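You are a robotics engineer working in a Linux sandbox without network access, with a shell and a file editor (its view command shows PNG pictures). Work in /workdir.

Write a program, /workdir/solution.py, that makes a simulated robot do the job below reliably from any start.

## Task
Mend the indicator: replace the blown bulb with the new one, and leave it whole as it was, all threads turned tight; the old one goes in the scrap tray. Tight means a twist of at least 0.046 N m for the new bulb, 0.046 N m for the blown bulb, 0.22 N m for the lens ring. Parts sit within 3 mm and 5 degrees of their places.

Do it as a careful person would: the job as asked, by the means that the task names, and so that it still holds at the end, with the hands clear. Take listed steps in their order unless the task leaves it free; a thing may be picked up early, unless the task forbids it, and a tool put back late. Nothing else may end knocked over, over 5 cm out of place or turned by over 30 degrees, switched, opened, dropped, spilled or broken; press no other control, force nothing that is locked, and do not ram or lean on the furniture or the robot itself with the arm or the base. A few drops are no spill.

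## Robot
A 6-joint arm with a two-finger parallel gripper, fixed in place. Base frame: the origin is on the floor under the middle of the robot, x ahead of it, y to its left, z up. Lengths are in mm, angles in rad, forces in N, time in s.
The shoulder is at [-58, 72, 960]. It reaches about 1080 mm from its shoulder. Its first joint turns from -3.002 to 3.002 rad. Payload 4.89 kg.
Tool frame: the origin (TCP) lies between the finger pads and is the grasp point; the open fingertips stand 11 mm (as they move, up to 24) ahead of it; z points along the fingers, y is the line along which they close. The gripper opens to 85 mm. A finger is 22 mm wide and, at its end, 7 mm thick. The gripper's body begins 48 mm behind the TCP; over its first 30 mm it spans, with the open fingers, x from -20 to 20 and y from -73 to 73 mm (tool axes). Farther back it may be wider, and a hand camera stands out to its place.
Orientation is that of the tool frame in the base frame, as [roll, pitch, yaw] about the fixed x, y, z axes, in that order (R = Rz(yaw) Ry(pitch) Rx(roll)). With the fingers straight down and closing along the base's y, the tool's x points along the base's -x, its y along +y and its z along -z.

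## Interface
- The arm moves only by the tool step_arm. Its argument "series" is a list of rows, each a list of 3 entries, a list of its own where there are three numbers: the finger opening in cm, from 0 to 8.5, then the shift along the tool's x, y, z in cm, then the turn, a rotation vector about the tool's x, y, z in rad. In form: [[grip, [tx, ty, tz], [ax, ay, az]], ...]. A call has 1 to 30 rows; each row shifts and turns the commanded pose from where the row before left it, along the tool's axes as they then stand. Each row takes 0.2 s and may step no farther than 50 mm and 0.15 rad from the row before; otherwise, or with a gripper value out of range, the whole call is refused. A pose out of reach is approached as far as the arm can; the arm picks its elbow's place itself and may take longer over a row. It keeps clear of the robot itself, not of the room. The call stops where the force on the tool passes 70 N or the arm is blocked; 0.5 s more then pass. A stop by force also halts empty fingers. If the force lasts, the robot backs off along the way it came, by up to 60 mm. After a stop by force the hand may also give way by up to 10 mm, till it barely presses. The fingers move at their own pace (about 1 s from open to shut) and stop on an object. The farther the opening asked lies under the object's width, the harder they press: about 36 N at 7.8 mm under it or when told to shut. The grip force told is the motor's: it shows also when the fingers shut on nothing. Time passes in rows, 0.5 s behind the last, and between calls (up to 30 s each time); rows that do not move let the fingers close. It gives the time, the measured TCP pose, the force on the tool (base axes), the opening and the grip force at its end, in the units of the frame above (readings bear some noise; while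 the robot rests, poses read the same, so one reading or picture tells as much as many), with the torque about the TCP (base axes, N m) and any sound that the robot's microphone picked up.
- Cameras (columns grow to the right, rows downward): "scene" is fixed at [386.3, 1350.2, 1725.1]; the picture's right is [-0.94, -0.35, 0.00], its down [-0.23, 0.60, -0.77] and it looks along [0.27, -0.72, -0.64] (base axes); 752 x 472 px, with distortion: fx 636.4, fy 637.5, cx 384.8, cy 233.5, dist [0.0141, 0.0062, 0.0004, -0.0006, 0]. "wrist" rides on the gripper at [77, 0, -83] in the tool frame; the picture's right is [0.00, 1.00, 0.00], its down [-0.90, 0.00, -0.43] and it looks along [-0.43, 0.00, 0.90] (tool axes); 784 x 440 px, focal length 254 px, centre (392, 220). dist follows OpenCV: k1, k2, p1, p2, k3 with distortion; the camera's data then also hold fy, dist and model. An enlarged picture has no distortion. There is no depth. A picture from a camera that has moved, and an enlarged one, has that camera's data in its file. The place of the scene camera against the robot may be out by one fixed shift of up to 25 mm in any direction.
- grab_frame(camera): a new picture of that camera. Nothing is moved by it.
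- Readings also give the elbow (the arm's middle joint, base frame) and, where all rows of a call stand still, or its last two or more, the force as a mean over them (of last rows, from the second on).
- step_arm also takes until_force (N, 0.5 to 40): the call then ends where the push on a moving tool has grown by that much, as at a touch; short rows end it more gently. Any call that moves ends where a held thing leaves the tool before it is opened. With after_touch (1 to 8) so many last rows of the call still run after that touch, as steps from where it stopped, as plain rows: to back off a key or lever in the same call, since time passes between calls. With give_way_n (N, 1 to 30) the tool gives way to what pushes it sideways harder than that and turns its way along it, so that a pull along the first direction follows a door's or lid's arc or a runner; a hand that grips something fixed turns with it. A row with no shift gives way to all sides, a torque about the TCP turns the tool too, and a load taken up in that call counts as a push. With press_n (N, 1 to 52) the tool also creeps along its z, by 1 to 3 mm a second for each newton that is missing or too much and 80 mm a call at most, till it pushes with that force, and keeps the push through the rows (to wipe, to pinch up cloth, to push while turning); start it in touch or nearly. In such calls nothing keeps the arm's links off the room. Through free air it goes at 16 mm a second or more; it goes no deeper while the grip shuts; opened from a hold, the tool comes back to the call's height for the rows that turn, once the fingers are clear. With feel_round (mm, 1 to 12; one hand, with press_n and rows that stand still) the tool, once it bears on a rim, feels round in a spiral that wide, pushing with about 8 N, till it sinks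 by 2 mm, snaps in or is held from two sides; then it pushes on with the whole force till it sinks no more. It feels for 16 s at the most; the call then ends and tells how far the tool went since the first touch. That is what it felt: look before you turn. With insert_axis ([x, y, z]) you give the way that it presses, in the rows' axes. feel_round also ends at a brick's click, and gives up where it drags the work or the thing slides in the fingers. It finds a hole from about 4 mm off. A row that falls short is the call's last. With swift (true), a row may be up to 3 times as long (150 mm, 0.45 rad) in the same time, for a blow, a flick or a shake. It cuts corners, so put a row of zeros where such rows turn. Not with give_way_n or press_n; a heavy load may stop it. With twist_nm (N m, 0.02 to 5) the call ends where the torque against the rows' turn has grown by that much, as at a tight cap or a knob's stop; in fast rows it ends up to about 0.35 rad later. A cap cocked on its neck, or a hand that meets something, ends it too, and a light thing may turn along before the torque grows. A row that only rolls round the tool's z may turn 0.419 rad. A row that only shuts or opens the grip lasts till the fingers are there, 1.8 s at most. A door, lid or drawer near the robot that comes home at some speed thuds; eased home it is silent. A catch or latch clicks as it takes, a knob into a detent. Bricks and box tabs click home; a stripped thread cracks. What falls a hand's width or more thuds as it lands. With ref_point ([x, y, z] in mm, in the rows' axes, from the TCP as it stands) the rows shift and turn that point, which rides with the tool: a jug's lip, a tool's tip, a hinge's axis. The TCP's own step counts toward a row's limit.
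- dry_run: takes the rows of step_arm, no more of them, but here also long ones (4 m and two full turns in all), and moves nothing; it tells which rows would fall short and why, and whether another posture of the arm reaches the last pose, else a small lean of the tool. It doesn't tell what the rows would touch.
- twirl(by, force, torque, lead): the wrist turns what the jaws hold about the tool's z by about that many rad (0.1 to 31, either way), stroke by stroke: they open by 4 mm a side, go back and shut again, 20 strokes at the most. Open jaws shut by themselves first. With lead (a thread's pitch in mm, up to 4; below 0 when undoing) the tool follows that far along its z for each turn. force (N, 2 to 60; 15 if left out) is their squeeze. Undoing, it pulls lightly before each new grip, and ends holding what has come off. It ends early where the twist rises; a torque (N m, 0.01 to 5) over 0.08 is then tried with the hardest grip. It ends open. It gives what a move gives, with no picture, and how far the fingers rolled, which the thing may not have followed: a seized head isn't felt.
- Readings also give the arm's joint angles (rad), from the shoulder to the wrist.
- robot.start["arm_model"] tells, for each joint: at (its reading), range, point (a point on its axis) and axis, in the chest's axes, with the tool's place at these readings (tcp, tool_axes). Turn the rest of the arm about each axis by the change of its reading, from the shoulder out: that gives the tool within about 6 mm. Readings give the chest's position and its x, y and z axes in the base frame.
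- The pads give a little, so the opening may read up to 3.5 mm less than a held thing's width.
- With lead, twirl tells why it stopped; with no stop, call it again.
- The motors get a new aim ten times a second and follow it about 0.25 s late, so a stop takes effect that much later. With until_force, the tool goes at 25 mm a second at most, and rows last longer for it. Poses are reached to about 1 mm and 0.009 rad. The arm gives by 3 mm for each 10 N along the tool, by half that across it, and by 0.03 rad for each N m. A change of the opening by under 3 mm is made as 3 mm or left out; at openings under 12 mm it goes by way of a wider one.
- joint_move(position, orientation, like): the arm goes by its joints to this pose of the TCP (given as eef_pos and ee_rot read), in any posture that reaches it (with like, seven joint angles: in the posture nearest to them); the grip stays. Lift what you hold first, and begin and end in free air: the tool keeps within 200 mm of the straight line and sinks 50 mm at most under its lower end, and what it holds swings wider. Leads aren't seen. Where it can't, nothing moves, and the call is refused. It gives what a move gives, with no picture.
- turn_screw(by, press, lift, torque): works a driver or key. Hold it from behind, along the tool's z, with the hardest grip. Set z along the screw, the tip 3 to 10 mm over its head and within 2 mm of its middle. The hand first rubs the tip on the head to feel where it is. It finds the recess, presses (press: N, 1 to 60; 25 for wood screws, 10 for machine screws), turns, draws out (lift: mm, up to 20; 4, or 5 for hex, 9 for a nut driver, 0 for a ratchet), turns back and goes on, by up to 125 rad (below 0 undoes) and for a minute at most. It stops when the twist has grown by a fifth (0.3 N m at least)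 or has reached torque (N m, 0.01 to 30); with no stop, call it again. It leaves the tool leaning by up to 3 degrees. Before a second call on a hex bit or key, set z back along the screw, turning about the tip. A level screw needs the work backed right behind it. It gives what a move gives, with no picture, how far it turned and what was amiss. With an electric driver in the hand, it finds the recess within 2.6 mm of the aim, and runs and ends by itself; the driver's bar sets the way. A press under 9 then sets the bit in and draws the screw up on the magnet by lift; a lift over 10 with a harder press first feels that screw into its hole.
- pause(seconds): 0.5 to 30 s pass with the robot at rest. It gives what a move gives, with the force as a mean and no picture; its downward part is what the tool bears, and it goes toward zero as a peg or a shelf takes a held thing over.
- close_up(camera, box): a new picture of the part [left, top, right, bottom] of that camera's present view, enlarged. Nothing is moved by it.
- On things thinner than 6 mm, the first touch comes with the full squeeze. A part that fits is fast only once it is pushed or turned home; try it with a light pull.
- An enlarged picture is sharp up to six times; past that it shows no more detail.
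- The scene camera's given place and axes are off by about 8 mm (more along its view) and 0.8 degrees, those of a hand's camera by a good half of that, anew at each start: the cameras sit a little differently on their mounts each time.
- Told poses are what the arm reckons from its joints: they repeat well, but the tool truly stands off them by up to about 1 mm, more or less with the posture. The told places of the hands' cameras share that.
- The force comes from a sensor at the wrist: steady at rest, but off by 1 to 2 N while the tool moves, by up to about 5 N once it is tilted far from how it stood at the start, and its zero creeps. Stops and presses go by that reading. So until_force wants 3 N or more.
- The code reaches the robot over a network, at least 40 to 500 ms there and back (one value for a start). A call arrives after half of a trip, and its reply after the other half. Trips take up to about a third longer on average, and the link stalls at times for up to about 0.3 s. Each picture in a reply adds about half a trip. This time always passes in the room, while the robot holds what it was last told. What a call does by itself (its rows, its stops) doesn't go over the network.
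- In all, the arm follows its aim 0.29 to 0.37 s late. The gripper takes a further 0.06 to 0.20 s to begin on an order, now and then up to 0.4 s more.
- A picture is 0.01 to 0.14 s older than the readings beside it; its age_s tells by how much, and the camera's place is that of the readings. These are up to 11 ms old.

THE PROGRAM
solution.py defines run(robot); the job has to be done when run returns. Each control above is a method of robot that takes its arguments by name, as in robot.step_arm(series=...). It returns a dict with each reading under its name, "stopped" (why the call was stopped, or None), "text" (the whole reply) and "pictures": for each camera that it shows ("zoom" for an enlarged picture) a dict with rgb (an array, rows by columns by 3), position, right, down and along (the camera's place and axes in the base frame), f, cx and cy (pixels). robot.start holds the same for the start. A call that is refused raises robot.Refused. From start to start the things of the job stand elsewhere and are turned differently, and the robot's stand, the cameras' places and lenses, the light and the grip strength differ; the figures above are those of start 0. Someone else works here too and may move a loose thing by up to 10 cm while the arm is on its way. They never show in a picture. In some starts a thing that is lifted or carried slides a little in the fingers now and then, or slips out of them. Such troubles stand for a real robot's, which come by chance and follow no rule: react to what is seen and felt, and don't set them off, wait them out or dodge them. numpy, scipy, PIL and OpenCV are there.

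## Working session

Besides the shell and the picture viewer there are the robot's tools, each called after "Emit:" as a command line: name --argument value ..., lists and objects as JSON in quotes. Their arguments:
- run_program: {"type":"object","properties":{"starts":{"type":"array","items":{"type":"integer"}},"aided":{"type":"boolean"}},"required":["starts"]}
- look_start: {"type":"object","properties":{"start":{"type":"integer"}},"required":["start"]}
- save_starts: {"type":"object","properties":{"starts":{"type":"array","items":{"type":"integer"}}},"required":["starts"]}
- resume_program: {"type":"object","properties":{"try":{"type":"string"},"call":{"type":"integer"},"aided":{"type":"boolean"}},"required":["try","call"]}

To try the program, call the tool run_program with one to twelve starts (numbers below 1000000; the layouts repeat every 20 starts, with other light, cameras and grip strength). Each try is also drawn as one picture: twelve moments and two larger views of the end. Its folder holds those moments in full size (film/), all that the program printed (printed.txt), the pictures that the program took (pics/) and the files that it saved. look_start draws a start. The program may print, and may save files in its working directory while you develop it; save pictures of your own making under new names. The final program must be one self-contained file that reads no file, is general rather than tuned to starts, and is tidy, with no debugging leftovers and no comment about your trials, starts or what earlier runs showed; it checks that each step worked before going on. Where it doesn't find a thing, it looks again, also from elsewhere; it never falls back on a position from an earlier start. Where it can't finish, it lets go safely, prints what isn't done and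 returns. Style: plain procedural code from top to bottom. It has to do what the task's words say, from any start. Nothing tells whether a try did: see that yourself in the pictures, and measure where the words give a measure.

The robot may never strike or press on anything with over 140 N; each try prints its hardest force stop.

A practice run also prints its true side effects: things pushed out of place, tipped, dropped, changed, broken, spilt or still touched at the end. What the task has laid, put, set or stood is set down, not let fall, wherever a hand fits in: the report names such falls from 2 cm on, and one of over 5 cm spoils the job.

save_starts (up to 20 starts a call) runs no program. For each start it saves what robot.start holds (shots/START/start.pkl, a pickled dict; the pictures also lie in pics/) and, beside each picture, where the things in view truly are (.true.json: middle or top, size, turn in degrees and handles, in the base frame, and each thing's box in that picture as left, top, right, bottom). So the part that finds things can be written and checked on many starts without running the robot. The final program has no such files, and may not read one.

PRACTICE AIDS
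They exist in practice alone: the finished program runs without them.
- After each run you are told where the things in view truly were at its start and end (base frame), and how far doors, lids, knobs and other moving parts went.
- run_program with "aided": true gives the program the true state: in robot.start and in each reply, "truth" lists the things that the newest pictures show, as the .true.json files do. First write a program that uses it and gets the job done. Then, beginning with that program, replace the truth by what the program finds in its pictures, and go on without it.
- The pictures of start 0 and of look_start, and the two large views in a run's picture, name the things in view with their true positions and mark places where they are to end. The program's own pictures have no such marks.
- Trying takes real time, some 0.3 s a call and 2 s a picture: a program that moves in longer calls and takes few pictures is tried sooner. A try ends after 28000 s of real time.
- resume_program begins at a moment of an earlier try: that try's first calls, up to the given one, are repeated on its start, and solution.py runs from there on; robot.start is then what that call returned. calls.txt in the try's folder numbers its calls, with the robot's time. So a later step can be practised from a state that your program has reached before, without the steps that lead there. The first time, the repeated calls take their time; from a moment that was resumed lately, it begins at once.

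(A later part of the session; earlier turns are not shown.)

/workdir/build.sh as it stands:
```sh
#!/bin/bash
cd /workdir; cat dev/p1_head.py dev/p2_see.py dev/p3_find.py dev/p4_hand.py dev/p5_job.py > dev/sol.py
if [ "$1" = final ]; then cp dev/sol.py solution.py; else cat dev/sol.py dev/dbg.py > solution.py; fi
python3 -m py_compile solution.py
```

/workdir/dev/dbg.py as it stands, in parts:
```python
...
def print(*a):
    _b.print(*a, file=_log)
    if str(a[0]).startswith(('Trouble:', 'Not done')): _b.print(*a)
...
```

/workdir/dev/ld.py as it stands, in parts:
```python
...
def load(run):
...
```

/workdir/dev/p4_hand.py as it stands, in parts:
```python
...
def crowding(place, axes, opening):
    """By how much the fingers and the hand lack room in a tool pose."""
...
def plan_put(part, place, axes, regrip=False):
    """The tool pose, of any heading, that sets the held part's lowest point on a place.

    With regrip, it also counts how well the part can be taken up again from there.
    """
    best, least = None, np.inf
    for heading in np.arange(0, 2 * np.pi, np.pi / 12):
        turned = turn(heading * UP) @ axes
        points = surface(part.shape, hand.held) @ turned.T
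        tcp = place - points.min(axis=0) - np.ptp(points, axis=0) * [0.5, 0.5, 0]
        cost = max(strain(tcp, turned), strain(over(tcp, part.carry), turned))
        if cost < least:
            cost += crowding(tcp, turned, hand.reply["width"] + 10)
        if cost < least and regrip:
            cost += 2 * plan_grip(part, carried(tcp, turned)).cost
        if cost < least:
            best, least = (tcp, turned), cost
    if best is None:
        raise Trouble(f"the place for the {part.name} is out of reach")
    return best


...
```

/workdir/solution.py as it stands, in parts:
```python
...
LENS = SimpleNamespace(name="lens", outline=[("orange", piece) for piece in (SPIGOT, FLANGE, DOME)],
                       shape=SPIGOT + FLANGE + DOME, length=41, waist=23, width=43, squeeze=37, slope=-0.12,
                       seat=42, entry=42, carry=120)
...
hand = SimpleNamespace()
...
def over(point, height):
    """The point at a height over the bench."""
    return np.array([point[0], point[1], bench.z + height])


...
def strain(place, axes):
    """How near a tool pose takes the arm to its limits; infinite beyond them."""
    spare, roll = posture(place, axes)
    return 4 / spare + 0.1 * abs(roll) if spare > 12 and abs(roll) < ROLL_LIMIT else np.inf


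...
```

Emit:
run_program --starts '[260,261,262,263,264,265,267,268,270,271,273,274]' --aided true

```text
start 260: the program ran to its end; ended at 675 s after 294 calls; force stops 0; side effects: none; picture: runs/035_start260/film.png
truly, at the start (base frame, mm): indicator lens middle [700.0, 450.0, 802.0], turned -90.0 degrees; new bulb middle [746.0, 626.0, 751.0], turned 100.0 degrees; lens ring middle [700.0, 450.0, 787.0], turned -90.0 degrees; scrap tray top [720.0, 210.0, 744.0], turned -90.0 degrees; spare holder middle [706.0, 607.0, 754.0], turned -112.0 degrees; scrap tray middle [720.0, 210.0, 757.0], turned -90.0 degrees
truly, at the end (base frame, mm): indicator lens middle [700.0, 450.0, 802.0], turned -51.0 degrees; lens ring middle [700.0, 450.0, 787.0], turned -134.0 degrees; blown bulb middle [720.0, 214.0, 754.0], turned -128.0 degrees; scrap tray top [720.0, 210.0, 744.0], turned -90.0 degrees; spare holder middle [706.0, 607.0, 754.0], turned -112.0 degrees; scrap tray middle [720.0, 210.0, 757.0], turned -90.0 degrees; leaflet middle [990.0, 514.0, 873.0], turned -103.0 degrees
INJECT take_lens_off at [-32. -52. 120.] -> (array([ -39., -109.,   22.]), 180)
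Trouble: the lens slipped out of the fingers

start 261: the program ran to its end; ended at 814 s after 314 calls; force stops 0; side effects: none; picture: runs/035_start261/film.png
truly, at the start (base frame, mm): indicator lens middle [650.0, 400.0, 802.0], turned -90.0 degrees; new bulb middle [619.0, 494.0, 751.0], turned -126.0 degrees; lens ring middle [650.0, 400.0, 787.0], turned -90.0 degrees; scrap tray top [670.0, 160.0, 744.0], turned -90.0 degrees
truly, at the end (base frame, mm): indicator lens middle [651.0, 400.0, 802.0], turned -106.0 degrees; lens ring middle [650.0, 400.0, 787.0], turned -135.0 degrees; blown bulb middle [673.0, 156.0, 754.0], turned 122.0 degrees; scrap tray top [670.0, 160.0, 744.0], turned -90.0 degrees; spare holder middle [660.0, 590.0, 754.0], turned -90.0 degrees; leaflet middle [903.0, 320.0, 873.0], turned -95.0 degrees; scrap tray middle [670.0, 160.0, 757.0], turned -90.0 degrees
INJECT take_lens_off at [-33. -52. 120.] -> (array([ -77., -102.,   25.]), 119)
Trouble: the lens slipped out of the fingers
Trouble: the lens slipped out of the fingers

start 262: the program ran to its end; ended at 723 s after 266 calls; force stops 0; side effects: none; picture: runs/035_start262/film.png
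truly, at the start (base frame, mm): indicator lens middle [750.0, 350.0, 802.0], turned -90.0 degrees; new bulb middle [644.0, 376.0, 750.0], turned 25.0 degrees; lens ring middle [750.0, 350.0, 787.0], turned -90.0 degrees; scrap tray top [770.0, 110.0, 744.0], turned -90.0 degrees; scrap tray middle [770.0, 110.0, 757.0], turned -90.0 degrees
truly, at the end (base frame, mm): indicator lens middle [750.0, 350.0, 802.0], turned -107.0 degrees; lens ring middle [750.0, 350.0, 787.0], turned -130.0 degrees; blown bulb middle [771.0, 109.0, 754.0], turned 137.0 degrees; scrap tray top [770.0, 110.0, 744.0], turned -90.0 degrees; spare holder middle [760.0, 540.0, 754.0], turned -90.0 degrees; scrap tray middle [770.0, 110.0, 757.0], turned -90.0 degrees; leaflet middle [1056.0, 363.0, 873.0], turned -87.0 degrees
INJECT take_lens_off at [-54.  78. 120.] -> (array([-63., 110.,  22.]), 180)
Trouble: the lens slipped out of the fingers

start 263: the program ran to its end; ended at 636 s after 276 calls; force stops 0; side effects: none; picture: runs/035_start263/film.png
truly, at the start (base frame, mm): indicator lens middle [700.0, 300.0, 802.0], turned -90.0 degrees; new bulb middle [802.0, 410.0, 751.0], turned -152.0 degrees; lens ring middle [700.0, 300.0, 787.0], turned -90.0 degrees; scrap tray top [720.0, 60.0, 744.0], turned -90.0 degrees
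truly, at the end (base frame, mm): indicator lens middle [701.0, 300.0, 802.0], turned -104.0 degrees; lens ring middle [700.0, 300.0, 787.0], turned -119.0 degrees; blown bulb middle [721.0, 57.0, 754.0], turned 134.0 degrees; scrap tray top [720.0, 60.0, 744.0], turned -90.0 degrees; spare holder middle [710.0, 490.0, 754.0], turned -90.0 degrees; scrap tray middle [720.0, 60.0, 757.0], turned -90.0 degrees; leaflet middle [993.0, 294.0, 873.0], turned -85.0 degrees
INJECT fit_new_bulb at [112. 105. 100.] -> (array([151.,  46.,  11.]), 82)
Trouble: the new bulb slipped out of the fingers

start 264: the program ran to its end; ended at 618 s after 249 calls; force stops 0; side effects: none; picture: runs/035_start264/film.png
truly, at the start (base frame, mm): indicator lens middle [700.0, 450.0, 802.0], turned -90.0 degrees; new bulb middle [603.0, 571.0, 751.0], turned 175.0 degrees; lens ring middle [700.0, 450.0, 787.0], turned -90.0 degrees; scrap tray top [720.0, 210.0, 744.0], turned -90.0 degrees
truly, at the end (base frame, mm): indicator lens middle [700.0, 450.0, 802.0], turned -96.0 degrees; lens ring middle [700.0, 450.0, 787.0], turned -137.0 degrees; blown bulb middle [721.0, 212.0, 754.0], turned -127.0 degrees; scrap tray top [720.0, 210.0, 744.0], turned -90.0 degrees; spare holder middle [710.0, 640.0, 754.0], turned -90.0 degrees; leaflet middle [952.0, 376.0, 873.0], turned -72.0 degrees; scrap tray middle [720.0, 210.0, 757.0], turned -90.0 degrees
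INJECT take_lens_off at [  0.  -0. 102.] -> (array([ 1.,  0., 62.]), 0)
Trouble: the lens slipped out of the fingers

start 265: the program ran to its end; ended at 581 s after 253 calls; force stops 0; side effects: none; picture: runs/035_start265/film.png
truly, at the start (base frame, mm): indicator lens middle [250.0, 750.0, 802.0], turned 0.0 degrees; new bulb middle [-16.0, 812.0, 751.0], turned -6.0 degrees; lens ring middle [250.0, 750.0, 787.0], turned 0.0 degrees; scrap tray top [490.0, 770.0, 744.0], turned 0.0 degrees
truly, at the end (base frame, mm): indicator lens middle [250.0, 750.0, 802.0], turned -15.0 degrees; lens ring middle [250.0, 750.0, 787.0], turned -7.0 degrees; blown bulb middle [489.0, 775.0, 755.0], turned -107.0 degrees; scrap tray top [490.0, 770.0, 744.0], turned 0.0 degrees; spare holder middle [60.0, 760.0, 754.0], turned 0.0 degrees; leaflet middle [192.0, 1010.0, 873.0], turned -3.0 degrees; scrap tray middle [490.0, 770.0, 757.0], turned 0.0 degrees
INJECT scrap_blown_bulb at [  0. -20. 100.] -> (array([  3., -17.,  72.]), 2)

start 267: the program ran to its end; ended at 564 s after 247 calls; force stops 0; side effects: none; picture: runs/035_start267/film.png
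truly, at the start (base frame, mm): indicator lens middle [650.0, 500.0, 802.0], turned -90.0 degrees; new bulb middle [557.0, 482.0, 751.0], turned -65.0 degrees; lens ring middle [650.0, 500.0, 787.0], turned -90.0 degrees; scrap tray top [670.0, 260.0, 744.0], turned -90.0 degrees; scrap tray middle [670.0, 260.0, 757.0], turned -90.0 degrees
truly, at the end (base frame, mm): indicator lens middle [650.0, 500.0, 802.0], turned -71.0 degrees; lens ring middle [650.0, 500.0, 787.0], turned -131.0 degrees; blown bulb middle [666.0, 261.0, 754.0], turned -119.0 degrees; scrap tray top [670.0, 260.0, 744.0], turned -90.0 degrees; spare holder middle [660.0, 690.0, 754.0], turned -90.0 degrees; scrap tray middle [670.0, 260.0, 757.0], turned -90.0 degrees; leaflet middle [947.0, 370.0, 873.0], turned -82.0 degrees
INJECT take_lens_off at [ -0.   0. 109.] -> (array([-0., -0., 63.]), 0)
Trouble: the lens slipped out of the fingers

start 268: the program ran to its end; ended at 622 s after 287 calls; force stops 0; side effects: none; picture: runs/035_start268/film.png
truly, at the start (base frame, mm): indicator lens middle [650.0, 300.0, 802.0], turned -90.0 degrees; new bulb middle [568.0, 402.0, 751.0], turned 14.0 degrees; lens ring middle [650.0, 300.0, 787.0], turned -90.0 degrees; scrap tray top [670.0, 60.0, 744.0], turned -90.0 degrees; spare holder middle [660.0, 490.0, 754.0], turned -90.0 degrees
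truly, at the end (base frame, mm): indicator lens middle [650.0, 300.0, 802.0], turned -88.0 degrees; lens ring middle [650.0, 300.0, 787.0], turned -119.0 degrees; blown bulb middle [670.0, 62.0, 754.0], turned -134.0 degrees; scrap tray top [670.0, 60.0, 744.0], turned -90.0 degrees; spare holder middle [660.0, 490.0, 754.0], turned -90.0 degrees; leaflet middle [931.0, 295.0, 873.0], turned -75.0 degrees; scrap tray middle [670.0, 60.0, 757.0], turned -90.0 degrees
INJECT fit_new_bulb at [-97.  87. 100.] -> (array([-75.,  88.,  12.]), 82)
Trouble: the new bulb slipped out of the fingers
Trouble: the lens is no longer where it was seen

start 270: the program ran to its end; ended at 619 s after 258 calls; force stops 0; side effects: none; picture: runs/035_start270/film.png
truly, at the start (base frame, mm): indicator lens middle [750.0, 300.0, 802.0], turned -90.0 degrees; new bulb middle [683.0, 423.0, 751.0], turned 173.0 degrees; lens ring middle [750.0, 300.0, 787.0], turned -90.0 degrees; scrap tray top [770.0, 60.0, 744.0], turned -90.0 degrees; scrap tray middle [770.0, 60.0, 757.0], turned -90.0 degrees
truly, at the end (base frame, mm): indicator lens middle [749.0, 300.0, 802.0], turned -55.0 degrees; lens ring middle [750.0, 300.0, 787.0], turned -105.0 degrees; blown bulb middle [767.0, 55.0, 754.0], turned 136.0 degrees; scrap tray top [770.0, 60.0, 744.0], turned -90.0 degrees; leaflet middle [980.0, 360.0, 873.0], turned -93.0 degrees; spare holder middle [760.0, 490.0, 754.0], turned -90.0 degrees; scrap tray middle [770.0, 60.0, 757.0], turned -90.0 degrees
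INJECT fit_lens at [  0.  -0. 120.] -> (array([ 0., -0., 62.]), 0)
Trouble: the lens slipped out of the fingers

start 271: the program ran to its end; ended at 678 s after 282 calls; force stops 0; side effects: none; picture: runs/035_start271/film.png
truly, at the start (base frame, mm): indicator lens middle [700.0, 400.0, 802.0], turned -90.0 degrees; new bulb middle [627.0, 587.0, 751.0], turned 131.0 degrees; lens ring middle [700.0, 400.0, 787.0], turned -90.0 degrees; scrap tray top [720.0, 160.0, 744.0], turned -90.0 degrees; scrap tray middle [720.0, 160.0, 757.0], turned -90.0 degrees
truly, at the end (base frame, mm): indicator lens middle [700.0, 400.0, 802.0], turned 5.0 degrees; lens ring middle [700.0, 400.0, 787.0], turned -121.0 degrees; blown bulb middle [723.0, 164.0, 755.0], turned -137.0 degrees; scrap tray top [720.0, 160.0, 744.0], turned -90.0 degrees; spare holder middle [710.0, 590.0, 754.0], turned -90.0 degrees; scrap tray middle [720.0, 160.0, 757.0], turned -90.0 degrees; leaflet middle [997.0, 289.0, 873.0], turned -80.0 degrees
INJECT fit_lens at [-16. -26. 120.] -> (array([ -63., -220.,   22.]), 180)
Trouble: the lens slipped out of the fingers

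start 273: the program ran to its end; ended at 636 s after 265 calls; force stops 0; side effects: none; picture: runs/035_start273/film.png
truly, at the start (base frame, mm): indicator lens middle [700.0, 350.0, 802.0], turned -90.0 degrees; new bulb middle [813.0, 430.0, 751.0], turned 57.0 degrees; lens ring middle [700.0, 350.0, 787.0], turned -90.0 degrees; scrap tray top [720.0, 110.0, 744.0], turned -90.0 degrees
truly, at the end (base frame, mm): indicator lens middle [700.0, 350.0, 802.0], turned -56.0 degrees; lens ring middle [700.0, 350.0, 787.0], turned -122.0 degrees; blown bulb middle [723.0, 113.0, 754.0], turned -138.0 degrees; scrap tray top [720.0, 110.0, 744.0], turned -90.0 degrees; spare holder middle [710.0, 540.0, 754.0], turned -90.0 degrees; scrap tray middle [720.0, 110.0, 757.0], turned -90.0 degrees; leaflet middle [1023.0, 418.0, 873.0], turned -93.0 degrees
INJECT take_lens_off at [-47. -78. 120.] -> (array([ -54., -165.,   20.]), 180)
Trouble: the lens slipped out of the fingers

start 274: the program ran to its end; ended at 719 s after 288 calls; force stops 0; side effects: none; picture: runs/035_start274/film.png
truly, at the start (base frame, mm): indicator lens middle [650.0, 450.0, 802.0], turned -90.0 degrees; new bulb middle [588.0, 560.0, 751.0], turned 90.0 degrees; lens ring middle [650.0, 450.0, 787.0], turned -90.0 degrees; scrap tray top [670.0, 210.0, 744.0], turned -90.0 degrees
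truly, at the end (base frame, mm): indicator lens middle [651.0, 450.0, 802.0], turned -33.0 degrees; lens ring middle [650.0, 450.0, 787.0], turned -121.0 degrees; blown bulb middle [665.0, 213.0, 755.0], turned -115.0 degrees; scrap tray top [670.0, 210.0, 744.0], turned -90.0 degrees; leaflet middle [869.0, 523.0, 873.0], turned -81.0 degrees; spare holder middle [660.0, 640.0, 754.0], turned -90.0 degrees; scrap tray middle [670.0, 210.0, 757.0], turned -90.0 degrees
INJECT fit_lens at [-48. -78. 119.] -> (array([ -51., -117.,   21.]), 180)
Trouble: the lens slipped out of the fingers
```

```bash
cd /workdir && python3 dev/sm.py 035; sed -n '/> scrap_blown/,/> fit_new/p' runs/035_start265/log.txt | cut -c1-220
```

```text
035_start260 R+0 <<INJECT take_lens_off at [-32. -52. 120.] -> (array([ -39., -109.,   22.]), 180)>> <<the lens slipped out of the fingers>> seat0.99 seat0.99 B-1 i0.99 N+0 i0.99 N+1>1 [0.25t 0.43] seat0.99 seat0.99 L-0 L+3 L-0>-0 seat0.96 R+1>1 [2.01t 0.40]
035_start261 R+0 <<INJECT take_lens_off at [-33. -52. 120.] -> (array([ -77., -102.,   25.]), 119)>> <<the lens slipped out of the fingers>> B-2 i0.99 N-0 i0.99 N+1>1 [0.25t 0.26] L-0 {the held thing left the tool []} <<the lens slipped out of the fingers>> L+3 L+1>1 seat0.92 R+0>0 [2.01t 0.61]
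035_start262 R+0 <<INJECT take_lens_off at [-54.  78. 120.] -> (array([-63., 110.,  22.]), 180)>> <<the lens slipped out of the fingers>> seat0.99 seat0.99 B-1 i0.99 N+1>1 [0.25t 0.28] seat0.99 seat0.99 L-0 L+4 L+0>0 seat0.93 R+0>0 [2.01t 0.47]
035_start263 R-0 L+0 B-0 <<INJECT fit_new_bulb at [112. 105. 100.] -> (array([151.,  46.,  11.]), 82)>> <<the new bulb slipped out of the fingers>> i0.98 N+0 i0.99 N+1>1 [0.25t 0.21] L+0>0 seat0.90 R+0>0 [2.01t 0.46]
035_start264 R+0 <<INJECT take_lens_off at [  0.  -0. 102.] -> (array([ 1.,  0., 62.]), 0)>> <<the lens slipped out of the fingers>> seat0.95 seat0.42 seat0.60 seat0.94 seat0.45 seat0.48 L+0 B-1 i0.98 N+1>1 [0.25t 0.30] L+1>1 seat0.94 R+1>1 [2.01t 0.79]
035_start265 R+7 L-0 <<INJECT scrap_blown_bulb at [  0. -20. 100.] -> (array([  3., -17.,  72.]), 2)>> B+3 i0.93 N-0 i0.98 N+1>1 [0.25t 0.27] L+0>0 seat0.90 R+6>6 [2.01t 0.51]
035_start267 R-1 <<INJECT take_lens_off at [ -0.   0. 109.] -> (array([-0., -0., 63.]), 0)>> <<the lens slipped out of the fingers>> seat0.93 seat0.47 seat0.43 seat0.91 seat0.50 seat0.41 L+0 B-1 i0.97 N+14>2 [0.29t 0.15] L+0>0 seat0.96 R+6>6 [2.01t 0.44]
035_start268 R+0 L-0 B-0 i0.99 <<INJECT fit_new_bulb at [-97.  87. 100.] -> (array([-75.,  88.,  12.]), 82)>> <<the new bulb slipped out of the fingers>> i0.99 N-0 i0.99 N+1>1 [0.25t 0.20] <<the lens is no longer where it was seen>> L+0>0 seat0.93 R+0>0 [2.01t 0.39]
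035_start270 R+0 L-0 B-0 i0.98 N+1>1 [0.25t 0.22] <<INJECT fit_lens at [  0.  -0. 120.] -> (array([ 0., -0., 62.]), 0)>> <<the lens slipped out of the fingers>> seat0.89 seat0.48 seat0.47 L-0 L+0>0 seat0.93 R+1>1 [2.01t 0.85]
035_start271 R+0 L+0 B-1 i0.98 N+1>1 [0.25t 0.23] <<INJECT fit_lens at [-16. -26. 120.] -> (array([ -63., -220.,   22.]), 180)>> <<the lens slipped out of the fingers>> seat0.98 seat0.99 L-0 L+2 L+0>0 seat0.86 R+1>1 [2.01t 0.60]
035_start273 R+0 <<INJECT take_lens_off at [-47. -78. 120.] -> (array([ -54., -165.,   20.]), 180)>> <<the lens slipped out of the fingers>> seat0.99 seat0.99 B-0 i0.99 N+0>0 [0.25t 0.34] seat0.99 seat0.99 L-1 L+3 L-0>-0 seat0.90 R+0>0 [2.01t 0.67]
035_start274 R+0 L+0 B-1 i0.99 N+14>1 [0.26t 0.22] <<INJECT fit_lens at [-48. -78. 119.] -> (array([ -51., -117.,   21.]), 180)>> <<the lens slipped out of the fingers>> seat0.99 seat0.99 L+0 L+2 L+1>1 seat0.95 R+1>1 [2.01t 0.69]
> scrap_blown_bulb 0
  locate_tray -> ([490.2 769.3 743.5], False) #65 @[480.3 768.3 933.1] t157 w85.1 F[0.  0.3 0.1] T0.00
  > unscrew blown bulb
    close_on blown bulb -> True #70 @[250.9 750.3 812.4] t168 w24.1 F[-0.2  0.3  0.6] T0.01
    is_fast -> False #72 @[250.8 750.1 820.6] t175 w24.1 F[-0.3  0.1  0. ] T-0.01
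  unscrew -> True #73 @[250.3 749.8 839. ] t178 w24.1 F[-0.2  0.1  0.1] T-0.01
INJECT scrap_blown_bulb at [  0. -20. 100.] -> (array([  3., -17.,  72.]), 2)
  lower blown bulb [499.8 755.  777.6] -> 3.03 #79 @[499.6 755.4 780.6] t194 w24.1 F[1.6 0.1 0.5] T0.17
  let_go #79 @[499.6 755.4 780.6] t194 w24.1 F[1.6 0.1 0.5] T0.17
  locate_tray -> ([490.1 769.1 743.5], True) #85 @[480.5 766.4 932.3] t204 w84.8 F[-0.5  0.5  0.2] T0.01
scrap_blown_bulb -> None #85 @[480.5 766.4 932.3] t204 w84.8 F[-0.5  0.5  0.2] T0.01
> fit_new_bulb 0
```

```bash
cd /workdir && cat > dev/yaw.py <<'EOF'
import pickle, glob, sys, numpy as np
for d in sorted(sum((glob.glob(f'runs/{a}*') for a in sys.argv[1:]), [])):
    try: V = pickle.load(open(d + '/views.pkl', 'rb'))['views']
    except Exception as e: continue
    out = []
    for n in sorted(V):
        for t in V[n]['truth']:
            if t['name'] == 'indicator lens' and 'centre' in t:
                k = [x for x in t if 'turn' in x or 'yaw' in x][0]
                s = '%s/%s' % (np.round(t['centre']).astype(int).tolist(), round(t[k]))
                if not out or out[-1] != s: out.append(s)
    print(d[5:], ' '.join(out))
EOF
python3 dev/yaw.py 029 030 035_start263 035_start265 035_start268
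```

```text
029_start200 [700, 450, 802]/-90 [620, 320, 760]/-105 [602, 232, 760]/-103 [700, 450, 802]/-88
029_start201 [650, 400, 802]/-90 [569, 270, 760]/-105 [476, 277, 760]/-103 [650, 400, 802]/-118
029_start202 [750, 350, 802]/-90 [661, 481, 760]/-74 [750, 350, 802]/-59
029_start203 [700, 300, 802]/-90 [620, 170, 760]/-105 [700, 300, 802]/-104
029_start204 [700, 450, 802]/-90 [620, 320, 760]/-105 [701, 450, 802]/-120
029_start205 [250, 750, 802]/0 [120, 670, 760]/15 [250, 750, 802]/30
029_start206 [750, 450, 802]/-90 [670, 319, 760]/-90 [750, 450, 802]/-60
029_start207 [650, 500, 802]/-90 [649, 500, 802]/-90 [570, 370, 760]/-90 [650, 500, 802]/-90
029_start208 [650, 300, 802]/-90 [571, 170, 760]/-105 [650, 300, 802]/-90
029_start209 [600, 350, 802]/-90 [520, 220, 760]/-105 [600, 350, 802]/-90
029_start210 [750, 300, 802]/-90 [640, 190, 760]/-105 [750, 300, 802]/-89
029_start211 [700, 400, 802]/-90 [621, 270, 760]/-105 [700, 400, 802]/-120
030_start205 [250, 750, 802]/0 [120, 670, 760]/0 [250, 750, 802]/-75
030_start210 [750, 300, 802]/-90 [641, 189, 760]/-105 [750, 300, 802]/-90
030_start213 [700, 350, 802]/-90 [620, 220, 760]/-105 [700, 350, 802]/-90
030_start214 [650, 450, 802]/-90 [571, 320, 760]/-105 [526, 268, 760]/-104 [650, 450, 802]/-94
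035_start263 [700, 300, 802]/-90 [620, 170, 760]/-105 [701, 300, 802]/-104
035_start265 [250, 750, 802]/0 [120, 669, 760]/15 [250, 750, 802]/-15
035_start268 [650, 300, 802]/-90 [571, 170, 760]/-105 [493, 210, 760]/-103 [650, 300, 802]/-88
```

```bash
cd /workdir && python3 - <<'EOF'
p='dev/p4_hand.py'; s=open(p).read()
old='''    With regrip, it also counts how well the part can be taken up again from there.
    """
    best, least = None, np.inf
    for heading in np.arange(0, 2 * np.pi, np.pi / 12):
'''
new='''    With regrip, it also counts how well the part can be taken up again from there.
    Otherwise the lens keeps its heading if it can, so that it goes back as it was.
    """
    best, least = None, np.inf
    for heading in np.arange(-12, 12) * np.pi / 12:
'''
assert old in s; s=s.replace(old,new)
old='''        cost = max(strain(tcp, turned), strain(over(tcp, part.carry), turned))
        if cost < least:
            cost += crowding(tcp, turned, hand.reply["width"] + 10)
'''
new='''        cost = max(strain(tcp, turned), strain(over(tcp, part.carry), turned))
        if part is LENS and not regrip:
            cost += 8 * abs(heading)
        if cost < least:
            cost += crowding(tcp, turned, hand.reply["width"] + 10)
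'''
assert old in s; s=s.replace(old,new)
open(p,'w').write(s)
EOF
./build.sh final; awk 'length > 120 {print FILENAME": "FNR": "length}' solution.py
python3 - <<'EOF'
import ast, re
src=open('/workdir/solution.py').read(); tree=ast.parse(src)
names=[]
for n in tree.body:
    if isinstance(n,(ast.FunctionDef,ast.ClassDef)): names.append(n.name)
    elif isinstance(n,ast.Assign):
        for t in n.targets: names+= [x.id for x in ast.walk(t) if isinstance(x,ast.Name)]
    elif isinstance(n,(ast.Import,ast.ImportFrom)): names+=[a.asname or a.name for a in n.names]
loads=[x.id for x in ast.walk(tree) if isinstance(x,ast.Name) and isinstance(x.ctx,ast.Load)]
print('unused globals',[n for n in names if n not in loads]); print('dups',{n for n in names if names.count(n)>1})
for f in ast.walk(tree):
    if isinstance(f,ast.FunctionDef):
        st={x.id for x in ast.walk(f) if isinstance(x,ast.Name) and isinstance(x.ctx,ast.Store)}|{a.arg for a in f.args.args}
        ld={x.id for x in ast.walk(f) if isinstance(x,ast.Name) and isinstance(x.ctx,ast.Load)}
        u=st-ld-{'_'}
        if u: print(f.name,'unused',u)
        sh=st&set(names)
        if sh: print(f.name,'shadows',sh)
print('no doc:',[f.name for f in tree.body if isinstance(f,ast.FunctionDef) and not ast.get_docstring(f)])
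print(re.findall(r'truth|open\(|pickle|debug|start \d',src))
EOF
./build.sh
```

```text
unused globals []
dups set()
blobs unused {'count'}
silhouette shadows {'run'}
fit shadows {'span'}
no doc: ['unit', 'turn', 'angle', 'level', 'circle', 'posed', 'apart', 'note', 'send', 'still', 'jaws', 'holding', 'within_reach', 'project', 'is_orange', 'is_brass', 'is_red', 'on_plate', 'best_fit', 'still_held', 'take_ring_off', 'take_lens_off', 'scrap_blown_bulb', 'fit_new_bulb', 'fit_lens', 'fit_ring', 'withdraw', 'run']
[]
```

Emit:
run_program --starts '[286,282,285,290,296,298,280,289]' --aided true

```text
start 286: the program ran to its end; ended at 587 s after 239 calls; force stops 0; side effects: none; picture: runs/036_start286/film.png
truly, at the start (base frame, mm): indicator lens middle [750.0, 450.0, 802.0], turned -90.0 degrees; new bulb middle [836.0, 653.0, 751.0], turned 4.0 degrees; lens ring middle [750.0, 450.0, 787.0], turned -90.0 degrees; scrap tray top [770.0, 210.0, 744.0], turned -90.0 degrees
truly, at the end (base frame, mm): indicator lens middle [751.0, 450.0, 802.0], turned -90.0 degrees; lens ring middle [750.0, 450.0, 787.0], turned -139.0 degrees; blown bulb middle [771.0, 213.0, 754.0], turned -145.0 degrees; scrap tray top [770.0, 210.0, 744.0], turned -90.0 degrees; spare holder middle [788.0, 645.0, 754.0], turned -54.0 degrees; scrap tray middle [770.0, 210.0, 757.0], turned -90.0 degrees; leaflet middle [1032.0, 528.0, 873.0], turned -85.0 degrees

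start 282: the program ran to its end; ended at 552 s after 214 calls; force stops 0; side effects: none; picture: runs/036_start282/film.png
truly, at the start (base frame, mm): indicator lens middle [750.0, 350.0, 802.0], turned -90.0 degrees; new bulb middle [644.0, 376.0, 750.0], turned 25.0 degrees; lens ring middle [750.0, 350.0, 787.0], turned -90.0 degrees; scrap tray top [770.0, 110.0, 744.0], turned -90.0 degrees
truly, at the end (base frame, mm): indicator lens middle [750.0, 350.0, 802.0], turned -90.0 degrees; lens ring middle [750.0, 350.0, 787.0], turned -135.0 degrees; blown bulb middle [770.0, 113.0, 755.0], turned -132.0 degrees; scrap tray top [770.0, 110.0, 744.0], turned -90.0 degrees; spare holder middle [760.0, 540.0, 754.0], turned -90.0 degrees; scrap tray middle [770.0, 110.0, 757.0], turned -90.0 degrees; leaflet middle [1056.0, 363.0, 873.0], turned -87.0 degrees

start 285: the program ran to its end; ended at 633 s after 246 calls; force stops 0; side effects: none; picture: runs/036_start285/film.png
truly, at the start (base frame, mm): indicator lens middle [250.0, 750.0, 802.0], turned 0.0 degrees; new bulb middle [-16.0, 812.0, 751.0], turned -6.0 degrees; lens ring middle [250.0, 750.0, 787.0], turned 0.0 degrees; scrap tray top [490.0, 770.0, 744.0], turned 0.0 degrees
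truly, at the end (base frame, mm): indicator lens middle [250.0, 750.0, 802.0], turned 0.0 degrees; lens ring middle [250.0, 750.0, 787.0], turned -16.0 degrees; blown bulb middle [494.0, 768.0, 755.0], turned -104.0 degrees; scrap tray top [490.0, 770.0, 744.0], turned 0.0 degrees; spare holder middle [60.0, 760.0, 754.0], turned 0.0 degrees; leaflet middle [192.0, 1010.0, 873.0], turned -3.0 degrees; scrap tray middle [490.0, 770.0, 757.0], turned 0.0 degrees

start 290: the program ran to its end; ended at 483 s after 210 calls; force stops 0; side effects: none; picture: runs/036_start290/film.png
truly, at the start (base frame, mm): indicator lens middle [750.0, 300.0, 802.0], turned -90.0 degrees; new bulb middle [683.0, 422.0, 751.0], turned 173.0 degrees; lens ring middle [750.0, 300.0, 787.0], turned -90.0 degrees; scrap tray top [770.0, 60.0, 744.0], turned -90.0 degrees
truly, at the end (base frame, mm): indicator lens middle [750.0, 299.0, 802.0], turned -90.0 degrees; lens ring middle [750.0, 300.0, 787.0], turned -107.0 degrees; blown bulb middle [773.0, 59.0, 754.0], turned -137.0 degrees; scrap tray top [770.0, 60.0, 744.0], turned -90.0 degrees; leaflet middle [980.0, 360.0, 873.0], turned -93.0 degrees; spare holder middle [760.0, 490.0, 754.0], turned -90.0 degrees; scrap tray middle [770.0, 60.0, 757.0], turned -90.0 degrees

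start 296: the program ran to its end; ended at 631 s after 262 calls; force stops 0; side effects: none; picture: runs/036_start296/film.png
truly, at the start (base frame, mm): indicator lens middle [700.0, 450.0, 802.0], turned -90.0 degrees; new bulb middle [807.0, 628.0, 750.0], turned 159.0 degrees; lens ring middle [700.0, 450.0, 787.0], turned -90.0 degrees; scrap tray top [720.0, 210.0, 744.0], turned -90.0 degrees; scrap tray middle [720.0, 210.0, 757.0], turned -90.0 degrees
truly, at the end (base frame, mm): indicator lens middle [701.0, 450.0, 802.0], turned -92.0 degrees; lens ring middle [700.0, 450.0, 787.0], turned -136.0 degrees; blown bulb middle [719.0, 214.0, 754.0], turned -126.0 degrees; scrap tray top [720.0, 210.0, 744.0], turned -90.0 degrees; spare holder middle [709.0, 639.0, 754.0], turned -99.0 degrees; leaflet middle [955.0, 380.0, 873.0], turned -73.0 degrees; scrap tray middle [720.0, 210.0, 757.0], turned -90.0 degrees
Trouble: the lens is no longer where it was seen

start 298: the program ran to its end; ended at 564 s after 229 calls; force stops 0; side effects: none; picture: runs/036_start298/film.png
truly, at the start (base frame, mm): indicator lens middle [800.0, 350.0, 802.0], turned -90.0 degrees; new bulb middle [803.0, 613.0, 751.0], turned 109.0 degrees; lens ring middle [800.0, 350.0, 787.0], turned -90.0 degrees; scrap tray top [820.0, 110.0, 744.0], turned -90.0 degrees
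truly, at the end (base frame, mm): indicator lens middle [800.0, 350.0, 802.0], turned -90.0 degrees; lens ring middle [800.0, 350.0, 787.0], turned -122.0 degrees; blown bulb middle [821.0, 109.0, 754.0], turned 139.0 degrees; scrap tray top [820.0, 110.0, 744.0], turned -90.0 degrees; spare holder middle [810.0, 540.0, 754.0], turned -90.0 degrees; scrap tray middle [820.0, 110.0, 757.0], turned -90.0 degrees; leaflet middle [1101.0, 304.0, 873.0], turned -100.0 degrees

start 280: the program ran to its end; ended at 623 s after 277 calls; force stops 0; side effects: none; picture: runs/036_start280/film.png
truly, at the start (base frame, mm): indicator lens middle [700.0, 450.0, 802.0], turned -90.0 degrees; new bulb middle [746.0, 626.0, 751.0], turned 100.0 degrees; lens ring middle [700.0, 450.0, 787.0], turned -90.0 degrees; scrap tray top [720.0, 210.0, 744.0], turned -90.0 degrees
truly, at the end (base frame, mm): indicator lens middle [700.0, 450.0, 802.0], turned -90.0 degrees; lens ring middle [700.0, 450.0, 787.0], turned -127.0 degrees; blown bulb middle [722.0, 214.0, 754.0], turned -128.0 degrees; scrap tray top [720.0, 210.0, 744.0], turned -90.0 degrees; spare holder middle [706.0, 607.0, 754.0], turned -112.0 degrees; scrap tray middle [720.0, 210.0, 757.0], turned -90.0 degrees; leaflet middle [997.0, 508.0, 873.0], turned -102.0 degrees
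Trouble: the lens ring is no longer where it was seen

start 289: the program ran to its end; ended at 588 s after 249 calls; force stops 0; side effects: none; picture: runs/036_start289/film.png
truly, at the start (base frame, mm): indicator lens middle [600.0, 350.0, 802.0], turned -90.0 degrees; new bulb middle [501.0, 419.0, 755.0], turned -114.0 degrees; lens ring middle [600.0, 350.0, 787.0], turned -90.0 degrees; scrap tray top [620.0, 110.0, 744.0], turned -90.0 degrees; scrap tray middle [620.0, 110.0, 757.0], turned -90.0 degrees
truly, at the end (base frame, mm): indicator lens middle [600.0, 350.0, 802.0], turned -90.0 degrees; lens ring middle [600.0, 350.0, 787.0], turned -121.0 degrees; blown bulb middle [622.0, 114.0, 754.0], turned -133.0 degrees; scrap tray top [620.0, 110.0, 744.0], turned -90.0 degrees; spare holder middle [501.0, 454.0, 754.0], turned -90.0 degrees; leaflet middle [883.0, 384.0, 873.0], turned -81.0 degrees; scrap tray middle [620.0, 110.0, 757.0], turned -90.0 degrees
```

```bash
cd /workdir && python3 dev/sm.py 036; cat > dev/holder.py <<'EOF'
import pickle, glob, sys, numpy as np
for d in sorted(sum((glob.glob(f'runs/{a}*') for a in sys.argv[1:]), [])):
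    try: V = pickle.load(open(d + '/views.pkl', 'rb'))['views']
    except Exception as e: continue
    for name in ('spare holder', 'scrap tray', 'leaflet'):
        out = []
        for n in sorted(V):
            for t in V[n]['truth']:
                if t['name'] == name and 'centre' in t:
                    k = [x for x in t if 'turn' in x or 'yaw' in x][0]
                    s = '%s/%s' % (np.round(t['centre']).astype(int).tolist(), round(t[k]))
                    if not out or out[-1] != s: out.append(s)
        if len(out) > 1: print(d[5:], name, ' '.join(out))
EOF
python3 dev/holder.py 024 029 030 035 036
```

```text
036_start280 R+0 L+0 B-1 i0.99 N+0 i0.99 N+14>1 [0.25t 0.28] L+0>0 seat0.97 <<the lens ring is no longer where it was seen>> R+1>1 [2.01t 0.35]
036_start282 R-0 L-0 B+0 i0.99 N+14>1 [0.25t 0.31] L+0>0 seat0.89 R+1>1 [2.01t 0.37]
036_start285 R+0 L+0 B-1 i0.99 N-0 i0.99 N+1>1 [0.26t 0.22] L+0>0 seat0.91 R+0>0 [2.01t 0.67]
036_start286 R-0 L-0 B-1 i0.98 N-0 i0.99 N+1>1 [0.25t 0.25] L+1>1 seat0.96 R-5>-5 [2.01t 0.37]
036_start289 R-0 L+0 B-0 i0.99 N+2 i0.99 N+1>1 [0.25t 0.37] L+0>0 seat0.89 R+0>0 [2.01t 0.47]
036_start290 R+0 L-0 B-0 i0.99 N+1>1 [0.25t 0.30] L+0>0 seat0.90 R-6>-6 [2.01t 0.74]
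036_start296 R+0 L+0 B-0 i0.99 N-0 i0.98 N+14>1 [0.25t 0.27] <<the lens is no longer where it was seen>> L+1>1 seat0.91 R+0>0 [2.01t 0.63]
036_start298 R-0 L-0 B-0 i0.99 N+14>1 [0.25t 0.21] L-0>-0 seat0.88 R+21>-0 [2.01t 0.62]
024_start120 leaflet [990, 514, 873]/-103 [997, 507, 873]/-102 [997, 508, 873]/-102
024_start157 leaflet [925, 393, 873]/-92 [938, 385, 873]/-90 [939, 385, 873]/-89
029_start209 leaflet [869, 389, 873]/-84 [882, 384, 873]/-81
036_start280 leaflet [990, 514, 873]/-103 [997, 507, 873]/-102 [997, 508, 873]/-102
036_start289 leaflet [869, 389, 873]/-84 [882, 384, 873]/-81 [883, 384, 873]/-81
```

View /workdir/runs/036_start286/film.png

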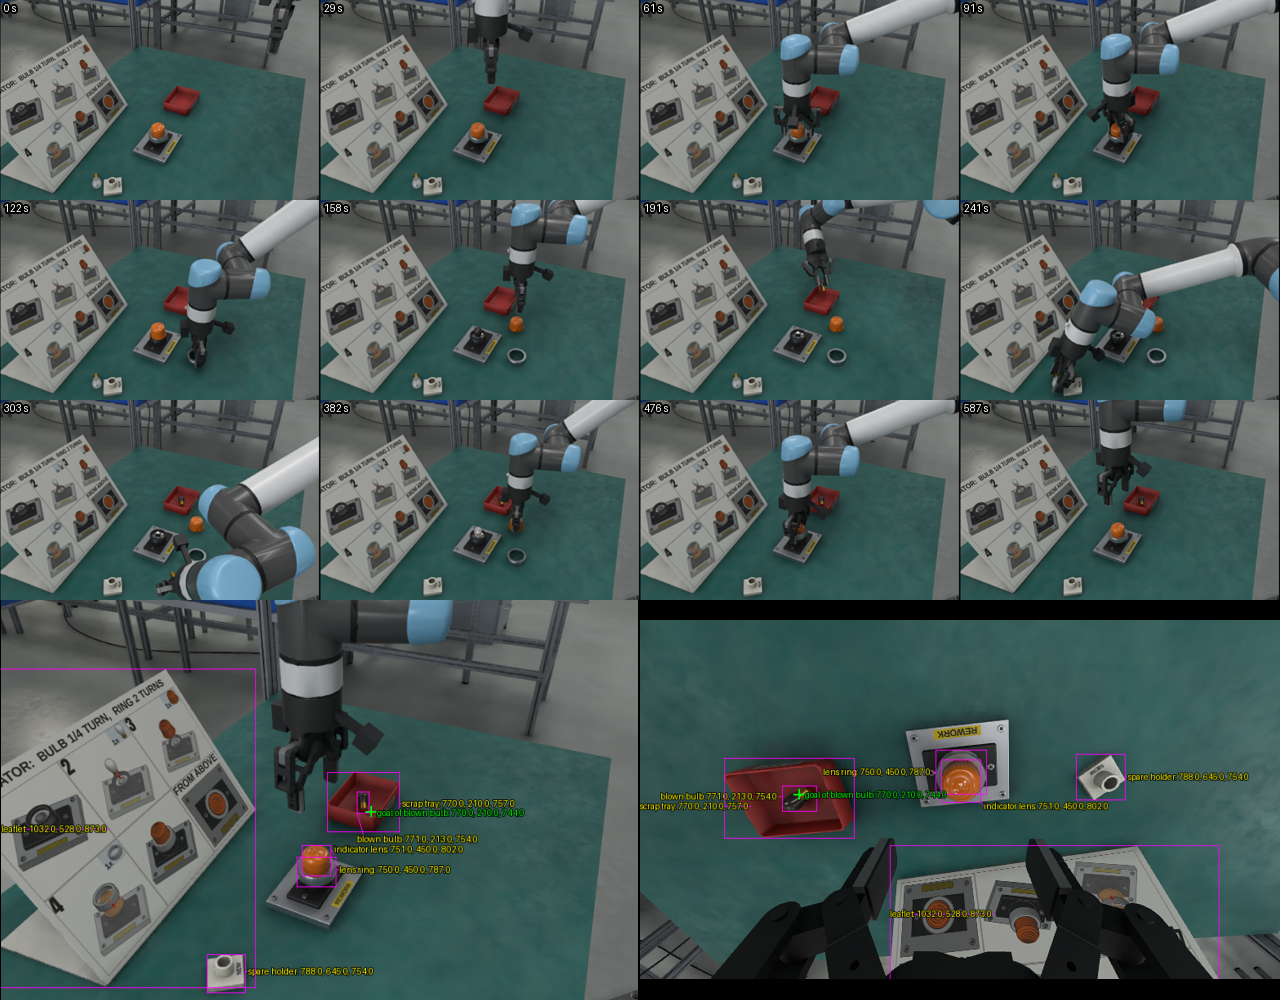

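```bash
cd /workdir && cat > dev/card.py <<'EOF'
import pickle, glob, sys, numpy as np
for d in sorted(sum((glob.glob(f'runs/{a}*') for a in sys.argv[1:]), [])):
    try: V = pickle.load(open(d + '/views.pkl', 'rb'))['views']
    except Exception as e: continue
    out = []; last = None; lastn = 0
    for n in sorted(V):
        for t in V[n]['truth']:
            if t['name'] == 'leaflet' and 'centre' in t:
                c = np.array(t['centre'])
                if last is not None and np.linalg.norm(c - last) > 1.5: out.append('#%d..%d %s' % (lastn, n, (c - last).round(1)))
                last = c; lastn = n
    if out: print(d[5:], ' '.join(out))
EOF
python3 dev/card.py 02 03; sed -n '/> fit_new/,/> fit_lens/p' runs/036_start280/log.txt | cut -c1-200;  sed -n '/> fit_new/,/> fit_lens/p' runs/036_start289/log.txt | cut -c1-200; python3 - <<'EOF'
import pickle
V = pickle.load(open('/workdir/runs/036_start289/views.pkl','rb'))['views']
for n in sorted(V):
    for t in V[n]['truth']:
        if t['name']=='leaflet': print(t); break
    else: continue
    break
EOF
```

```text
023_start120 #111..113 [ 7. -7.  0.] #145..148 [ 5. -5.  0.]
023_start129 #155..158 [15. -6.  0.]
023_start137 #112..115 [11. -7.  0.]
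024_start120 #111..113 [ 7. -7.  0.]
024_start157 #113..115 [13. -8.  0.]
025_start157 #127..130 [14. -9.  0.]
026_start157 #186..189 [14. -8.  0.]
029_start209 #122..125 [13. -5.  0.]
031_start235 #181..183 [18.  1.  0.] #183..185 [ 24. -13.   0.]
034_start230 #140..142 [10.  1.  0.] #142..144 [ 26. -12.   0.]
036_start280 #112..115 [ 7. -7.  0.]
036_start289 #120..122 [13. -5.  0.]
> fit_new_bulb 0
  locate new bulb -> P([726.3 637.2 746.5] [ 0.861 -0.486  0.147] q1.00) #92 @[722.8 628.8 849. ] t214 w85.1 F[-0.1 -0.6  1. ] T0.03
     truth new bulb err [-0.1  0.1 -1.2] tilt 81.5 vs 81
  plan_grip G([752.9 621.8 766.9], z[ 0.27 -0.11 -0.96]x[-0.89  0.36 -0.3 ], 25, 3.86)
  check #95 q0.99
  close_on new bulb -> True #98 @[752.9 621.6 767.5] t228 w25.0 F[ 0.1 -0.6  0.2] T0.06
  inspect #102 new bulb P([35.3  4.3 11.1] [-0.98  -0.129  0.149]) -> P([34.7  3.7 11.3] [-0.981 -0.129  0.143]) q0.99
     truth new bulb err [ 0.3  0.1 -1.2] tilt 98.5 vs 98
  lower new bulb [566.1 607.  767.6] -> 0.20 #105 @[565.6 607.3 767.8] t244 w25.0 F[ 0.  -0.7  0. ] T0.07
  let_go #105 @[565.6 607.3 767.8] t244 w25.0 F[ 0.  -0.7  0. ] T0.07
  locate new bulb -> P([539.5 623.4 746.7] [ 0.847 -0.509  0.155] q1.00) #133 @[542.7 622.1 848.8] t303 w85.1 F[ 0.  -0.5  0.2] T-0.01
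     truth new bulb err [-0.3 -0.1 -0.8] tilt 81.1 vs 81
  plan_grip G([574.9 602.1 766.1], z[-0.55  0.33 -0.76]x[-0.66  0.39  0.64], 25, 0.86)
  check #136 q0.99
  close_on new bulb -> True #139 @[574.8 602.  766. ] t318 w24.3 F[1.1 0.6 1.6] T0.01
  inspect #143 new bulb P([19.1 -0.1 41.4] [-0.655  0.004 -0.756]) -> P([18.3 -0.3 42.5] [-0.623  0.    -0.782]) q0.99
     truth new bulb err [-0.  -0.1 -0.8] tilt 38.4 vs 40
  lower new bulb [687.9 445.9 811.5] -> 14.36 #146 @[688.2 445.6 825.9] t331 w24.3 F[ 1.  -0.4  0.9] T0.09
  * stopped in row 3: it sank and bears again, or is held from two sides; the commanded pose is now the measured o [] #147 @[688.  445.4 812.4] t336 w24.3 F[0.7 0.3 1.6] T0.09
  offer new bulb -> 0.86 #147 @[688.  445.4 812.4] t336 w24.3 F[0.7 0.3 1.6] T0.09
  let_go #147 @[688.  445.4 812.4] t336 w24.3 F[0.7 0.3 1.6] T0.09
  > screw_tight new bulb
    close_on new bulb -> True #155 @[699.1 450.2 813.1] t351 w24.3 F[ 0.2 -0.2  0.9] T0.00
    * stopped in row 22: the torque grew by the amount asked; the commanded pose is now the measured one [] #157 @[699.9 450.2 812. ] t357 w24.3 F[ 0.  -0.1  1.5] T-0.05
    stroke 0.25
    is_fast -> True #159 @[699.9 450.2 812. ] t360 w24.3 F[-0.3 -0.3  1. ] T-0.03
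    takes_twist new bulb -> True #163 @[700.1 450.3 812. ] t365 w24.3 F[ 0.4 -0.7  1. ] T0.28
    let_go #163 @[700.1 450.3 812. ] t365 w24.3 F[ 0.4 -0.7  1. ] T0.28
  screw_tight -> None #165 @[700.  450.1 854. ] t368 w33.9 F[ 0.1 -0.6  0.1] T-0.02
fit_new_bulb -> None #165 @[700.  450.1 854. ] t368 w33.9 F[ 0.1 -0.6  0.1] T-0.02
> fit_lens 0
> fit_new_bulb 0
  locate new bulb -> P([509.3 439.5 760.7] [-0.355 -0.905 -0.233] q0.93) #91 @[507.5 435.8 850. ] t217 w85.1 F[0.4 0.1 0.6] T0.01
     truth new bulb err [ 0.3 -0.   0.4] tilt 103.5 vs 102
  plan_grip G([497.4 409.2 766.1], z[ 0.  0. -1.]x[0.24 0.97 0.  ], 25, 3.58)
  check #95 q0.89
  close_on new bulb -> True #98 @[497.8 409.2 766.2] t235 w25.1 F[ 0.5 -0.1  0.2] T0.03
  inspect #102 new bulb P([32.2  4.3  5.5] [-0.964 -0.128  0.233]) -> P([31.5  3.9  5.3] [-0.967 -0.111  0.228]) q0.99
     truth new bulb err [0.5 0.7 0.9] tilt 103.4 vs 103
  lower new bulb [534.6 597.2 764.7] -> 1.72 #105 @[535.2 597.2 766.4] t254 w25.1 F[0.9 0.3 0.9] T0.00
  let_go #105 @[535.2 597.2 766.4] t254 w25.1 F[0.9 0.3 0.9] T0.00
  locate new bulb -> P([513.2 614.  747.9] [ 0.851 -0.502  0.155] q0.96) #133 @[516.7 609.5 850.4] t314 w85.1 F[ 1.  -0.8  0.9] T0.01
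     truth new bulb err [ 0.5 -0.4  0.4] tilt 81.1 vs 81
  plan_grip G([548.8 593.  767.5], z[-0.55  0.33 -0.76]x[-0.66  0.39  0.64], 25, 0.85)
  check #136 q0.99
  close_on new bulb -> True #139 @[548.6 592.6 767.5] t330 w24.4 F[-0.2 -0.6  0.8] T-0.08
  inspect #143 new bulb P([19.1 -0.  41.6] [-0.657  0.    -0.754]) -> P([18.2  0.  42.3] [-0.648  0.006 -0.762]) q0.99
     truth new bulb err [0.6 0.2 0.6] tilt 40.6 vs 41
  lower new bulb [588.3 344.5 812.2] -> 1.08 #146 @[588.1 344.2 813.3] t345 w24.4 F[0.7 0.9 0.8] T0.00
  offer new bulb -> 1.08 #146 @[588.1 344.2 813.3] t345 w24.4 F[0.7 0.9 0.8] T0.00
  let_go #146 @[588.1 344.2 813.3] t345 w24.4 F[0.7 0.9 0.8] T0.00
  > screw_tight new bulb
    close_on new bulb -> True #153 @[600.2 350.2 814.7] t359 w24.4 F[-2.6 -1.9  1. ] T0.01
    * stopped in row 21: the torque grew by the amount asked; the commanded pose is now the measured one [] #155 @[600.8 350.  813.5] t366 w24.4 F[0.9 0.1 0.5] T-0.04
    stroke 0.25
    is_fast -> True #157 @[600.9 350.  813.5] t369 w24.4 F[ 0.3 -0.4  0.5] T-0.01
    takes_twist new bulb -> True #159 @[601.1 350.1 813.5] t372 w24.4 F[ 1.6 -0.5  0.4] T0.37
    let_go #159 @[601.1 350.1 813.5] t372 w24.4 F[ 1.6 -0.5  0.4] T0.37
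  screw_tight -> None #161 @[600.8 350.  856.1] t374 w34.3 F[ 0.7 -0.5  0.3] T0.00
fit_new_bulb -> None #161 @[600.8 350.  856.1] t374 w34.3 F[ 0.7 -0.5  0.3] T0.00
> fit_lens 0
{'name': 'leaflet', 'centre': [869.0, 389.0, 873.0], 'size': [420.0, 193.0, 265.0], 'yaw': -84.0, 'tilt': 0, 'foot_top_z': [740.0, 1005.0]}
```

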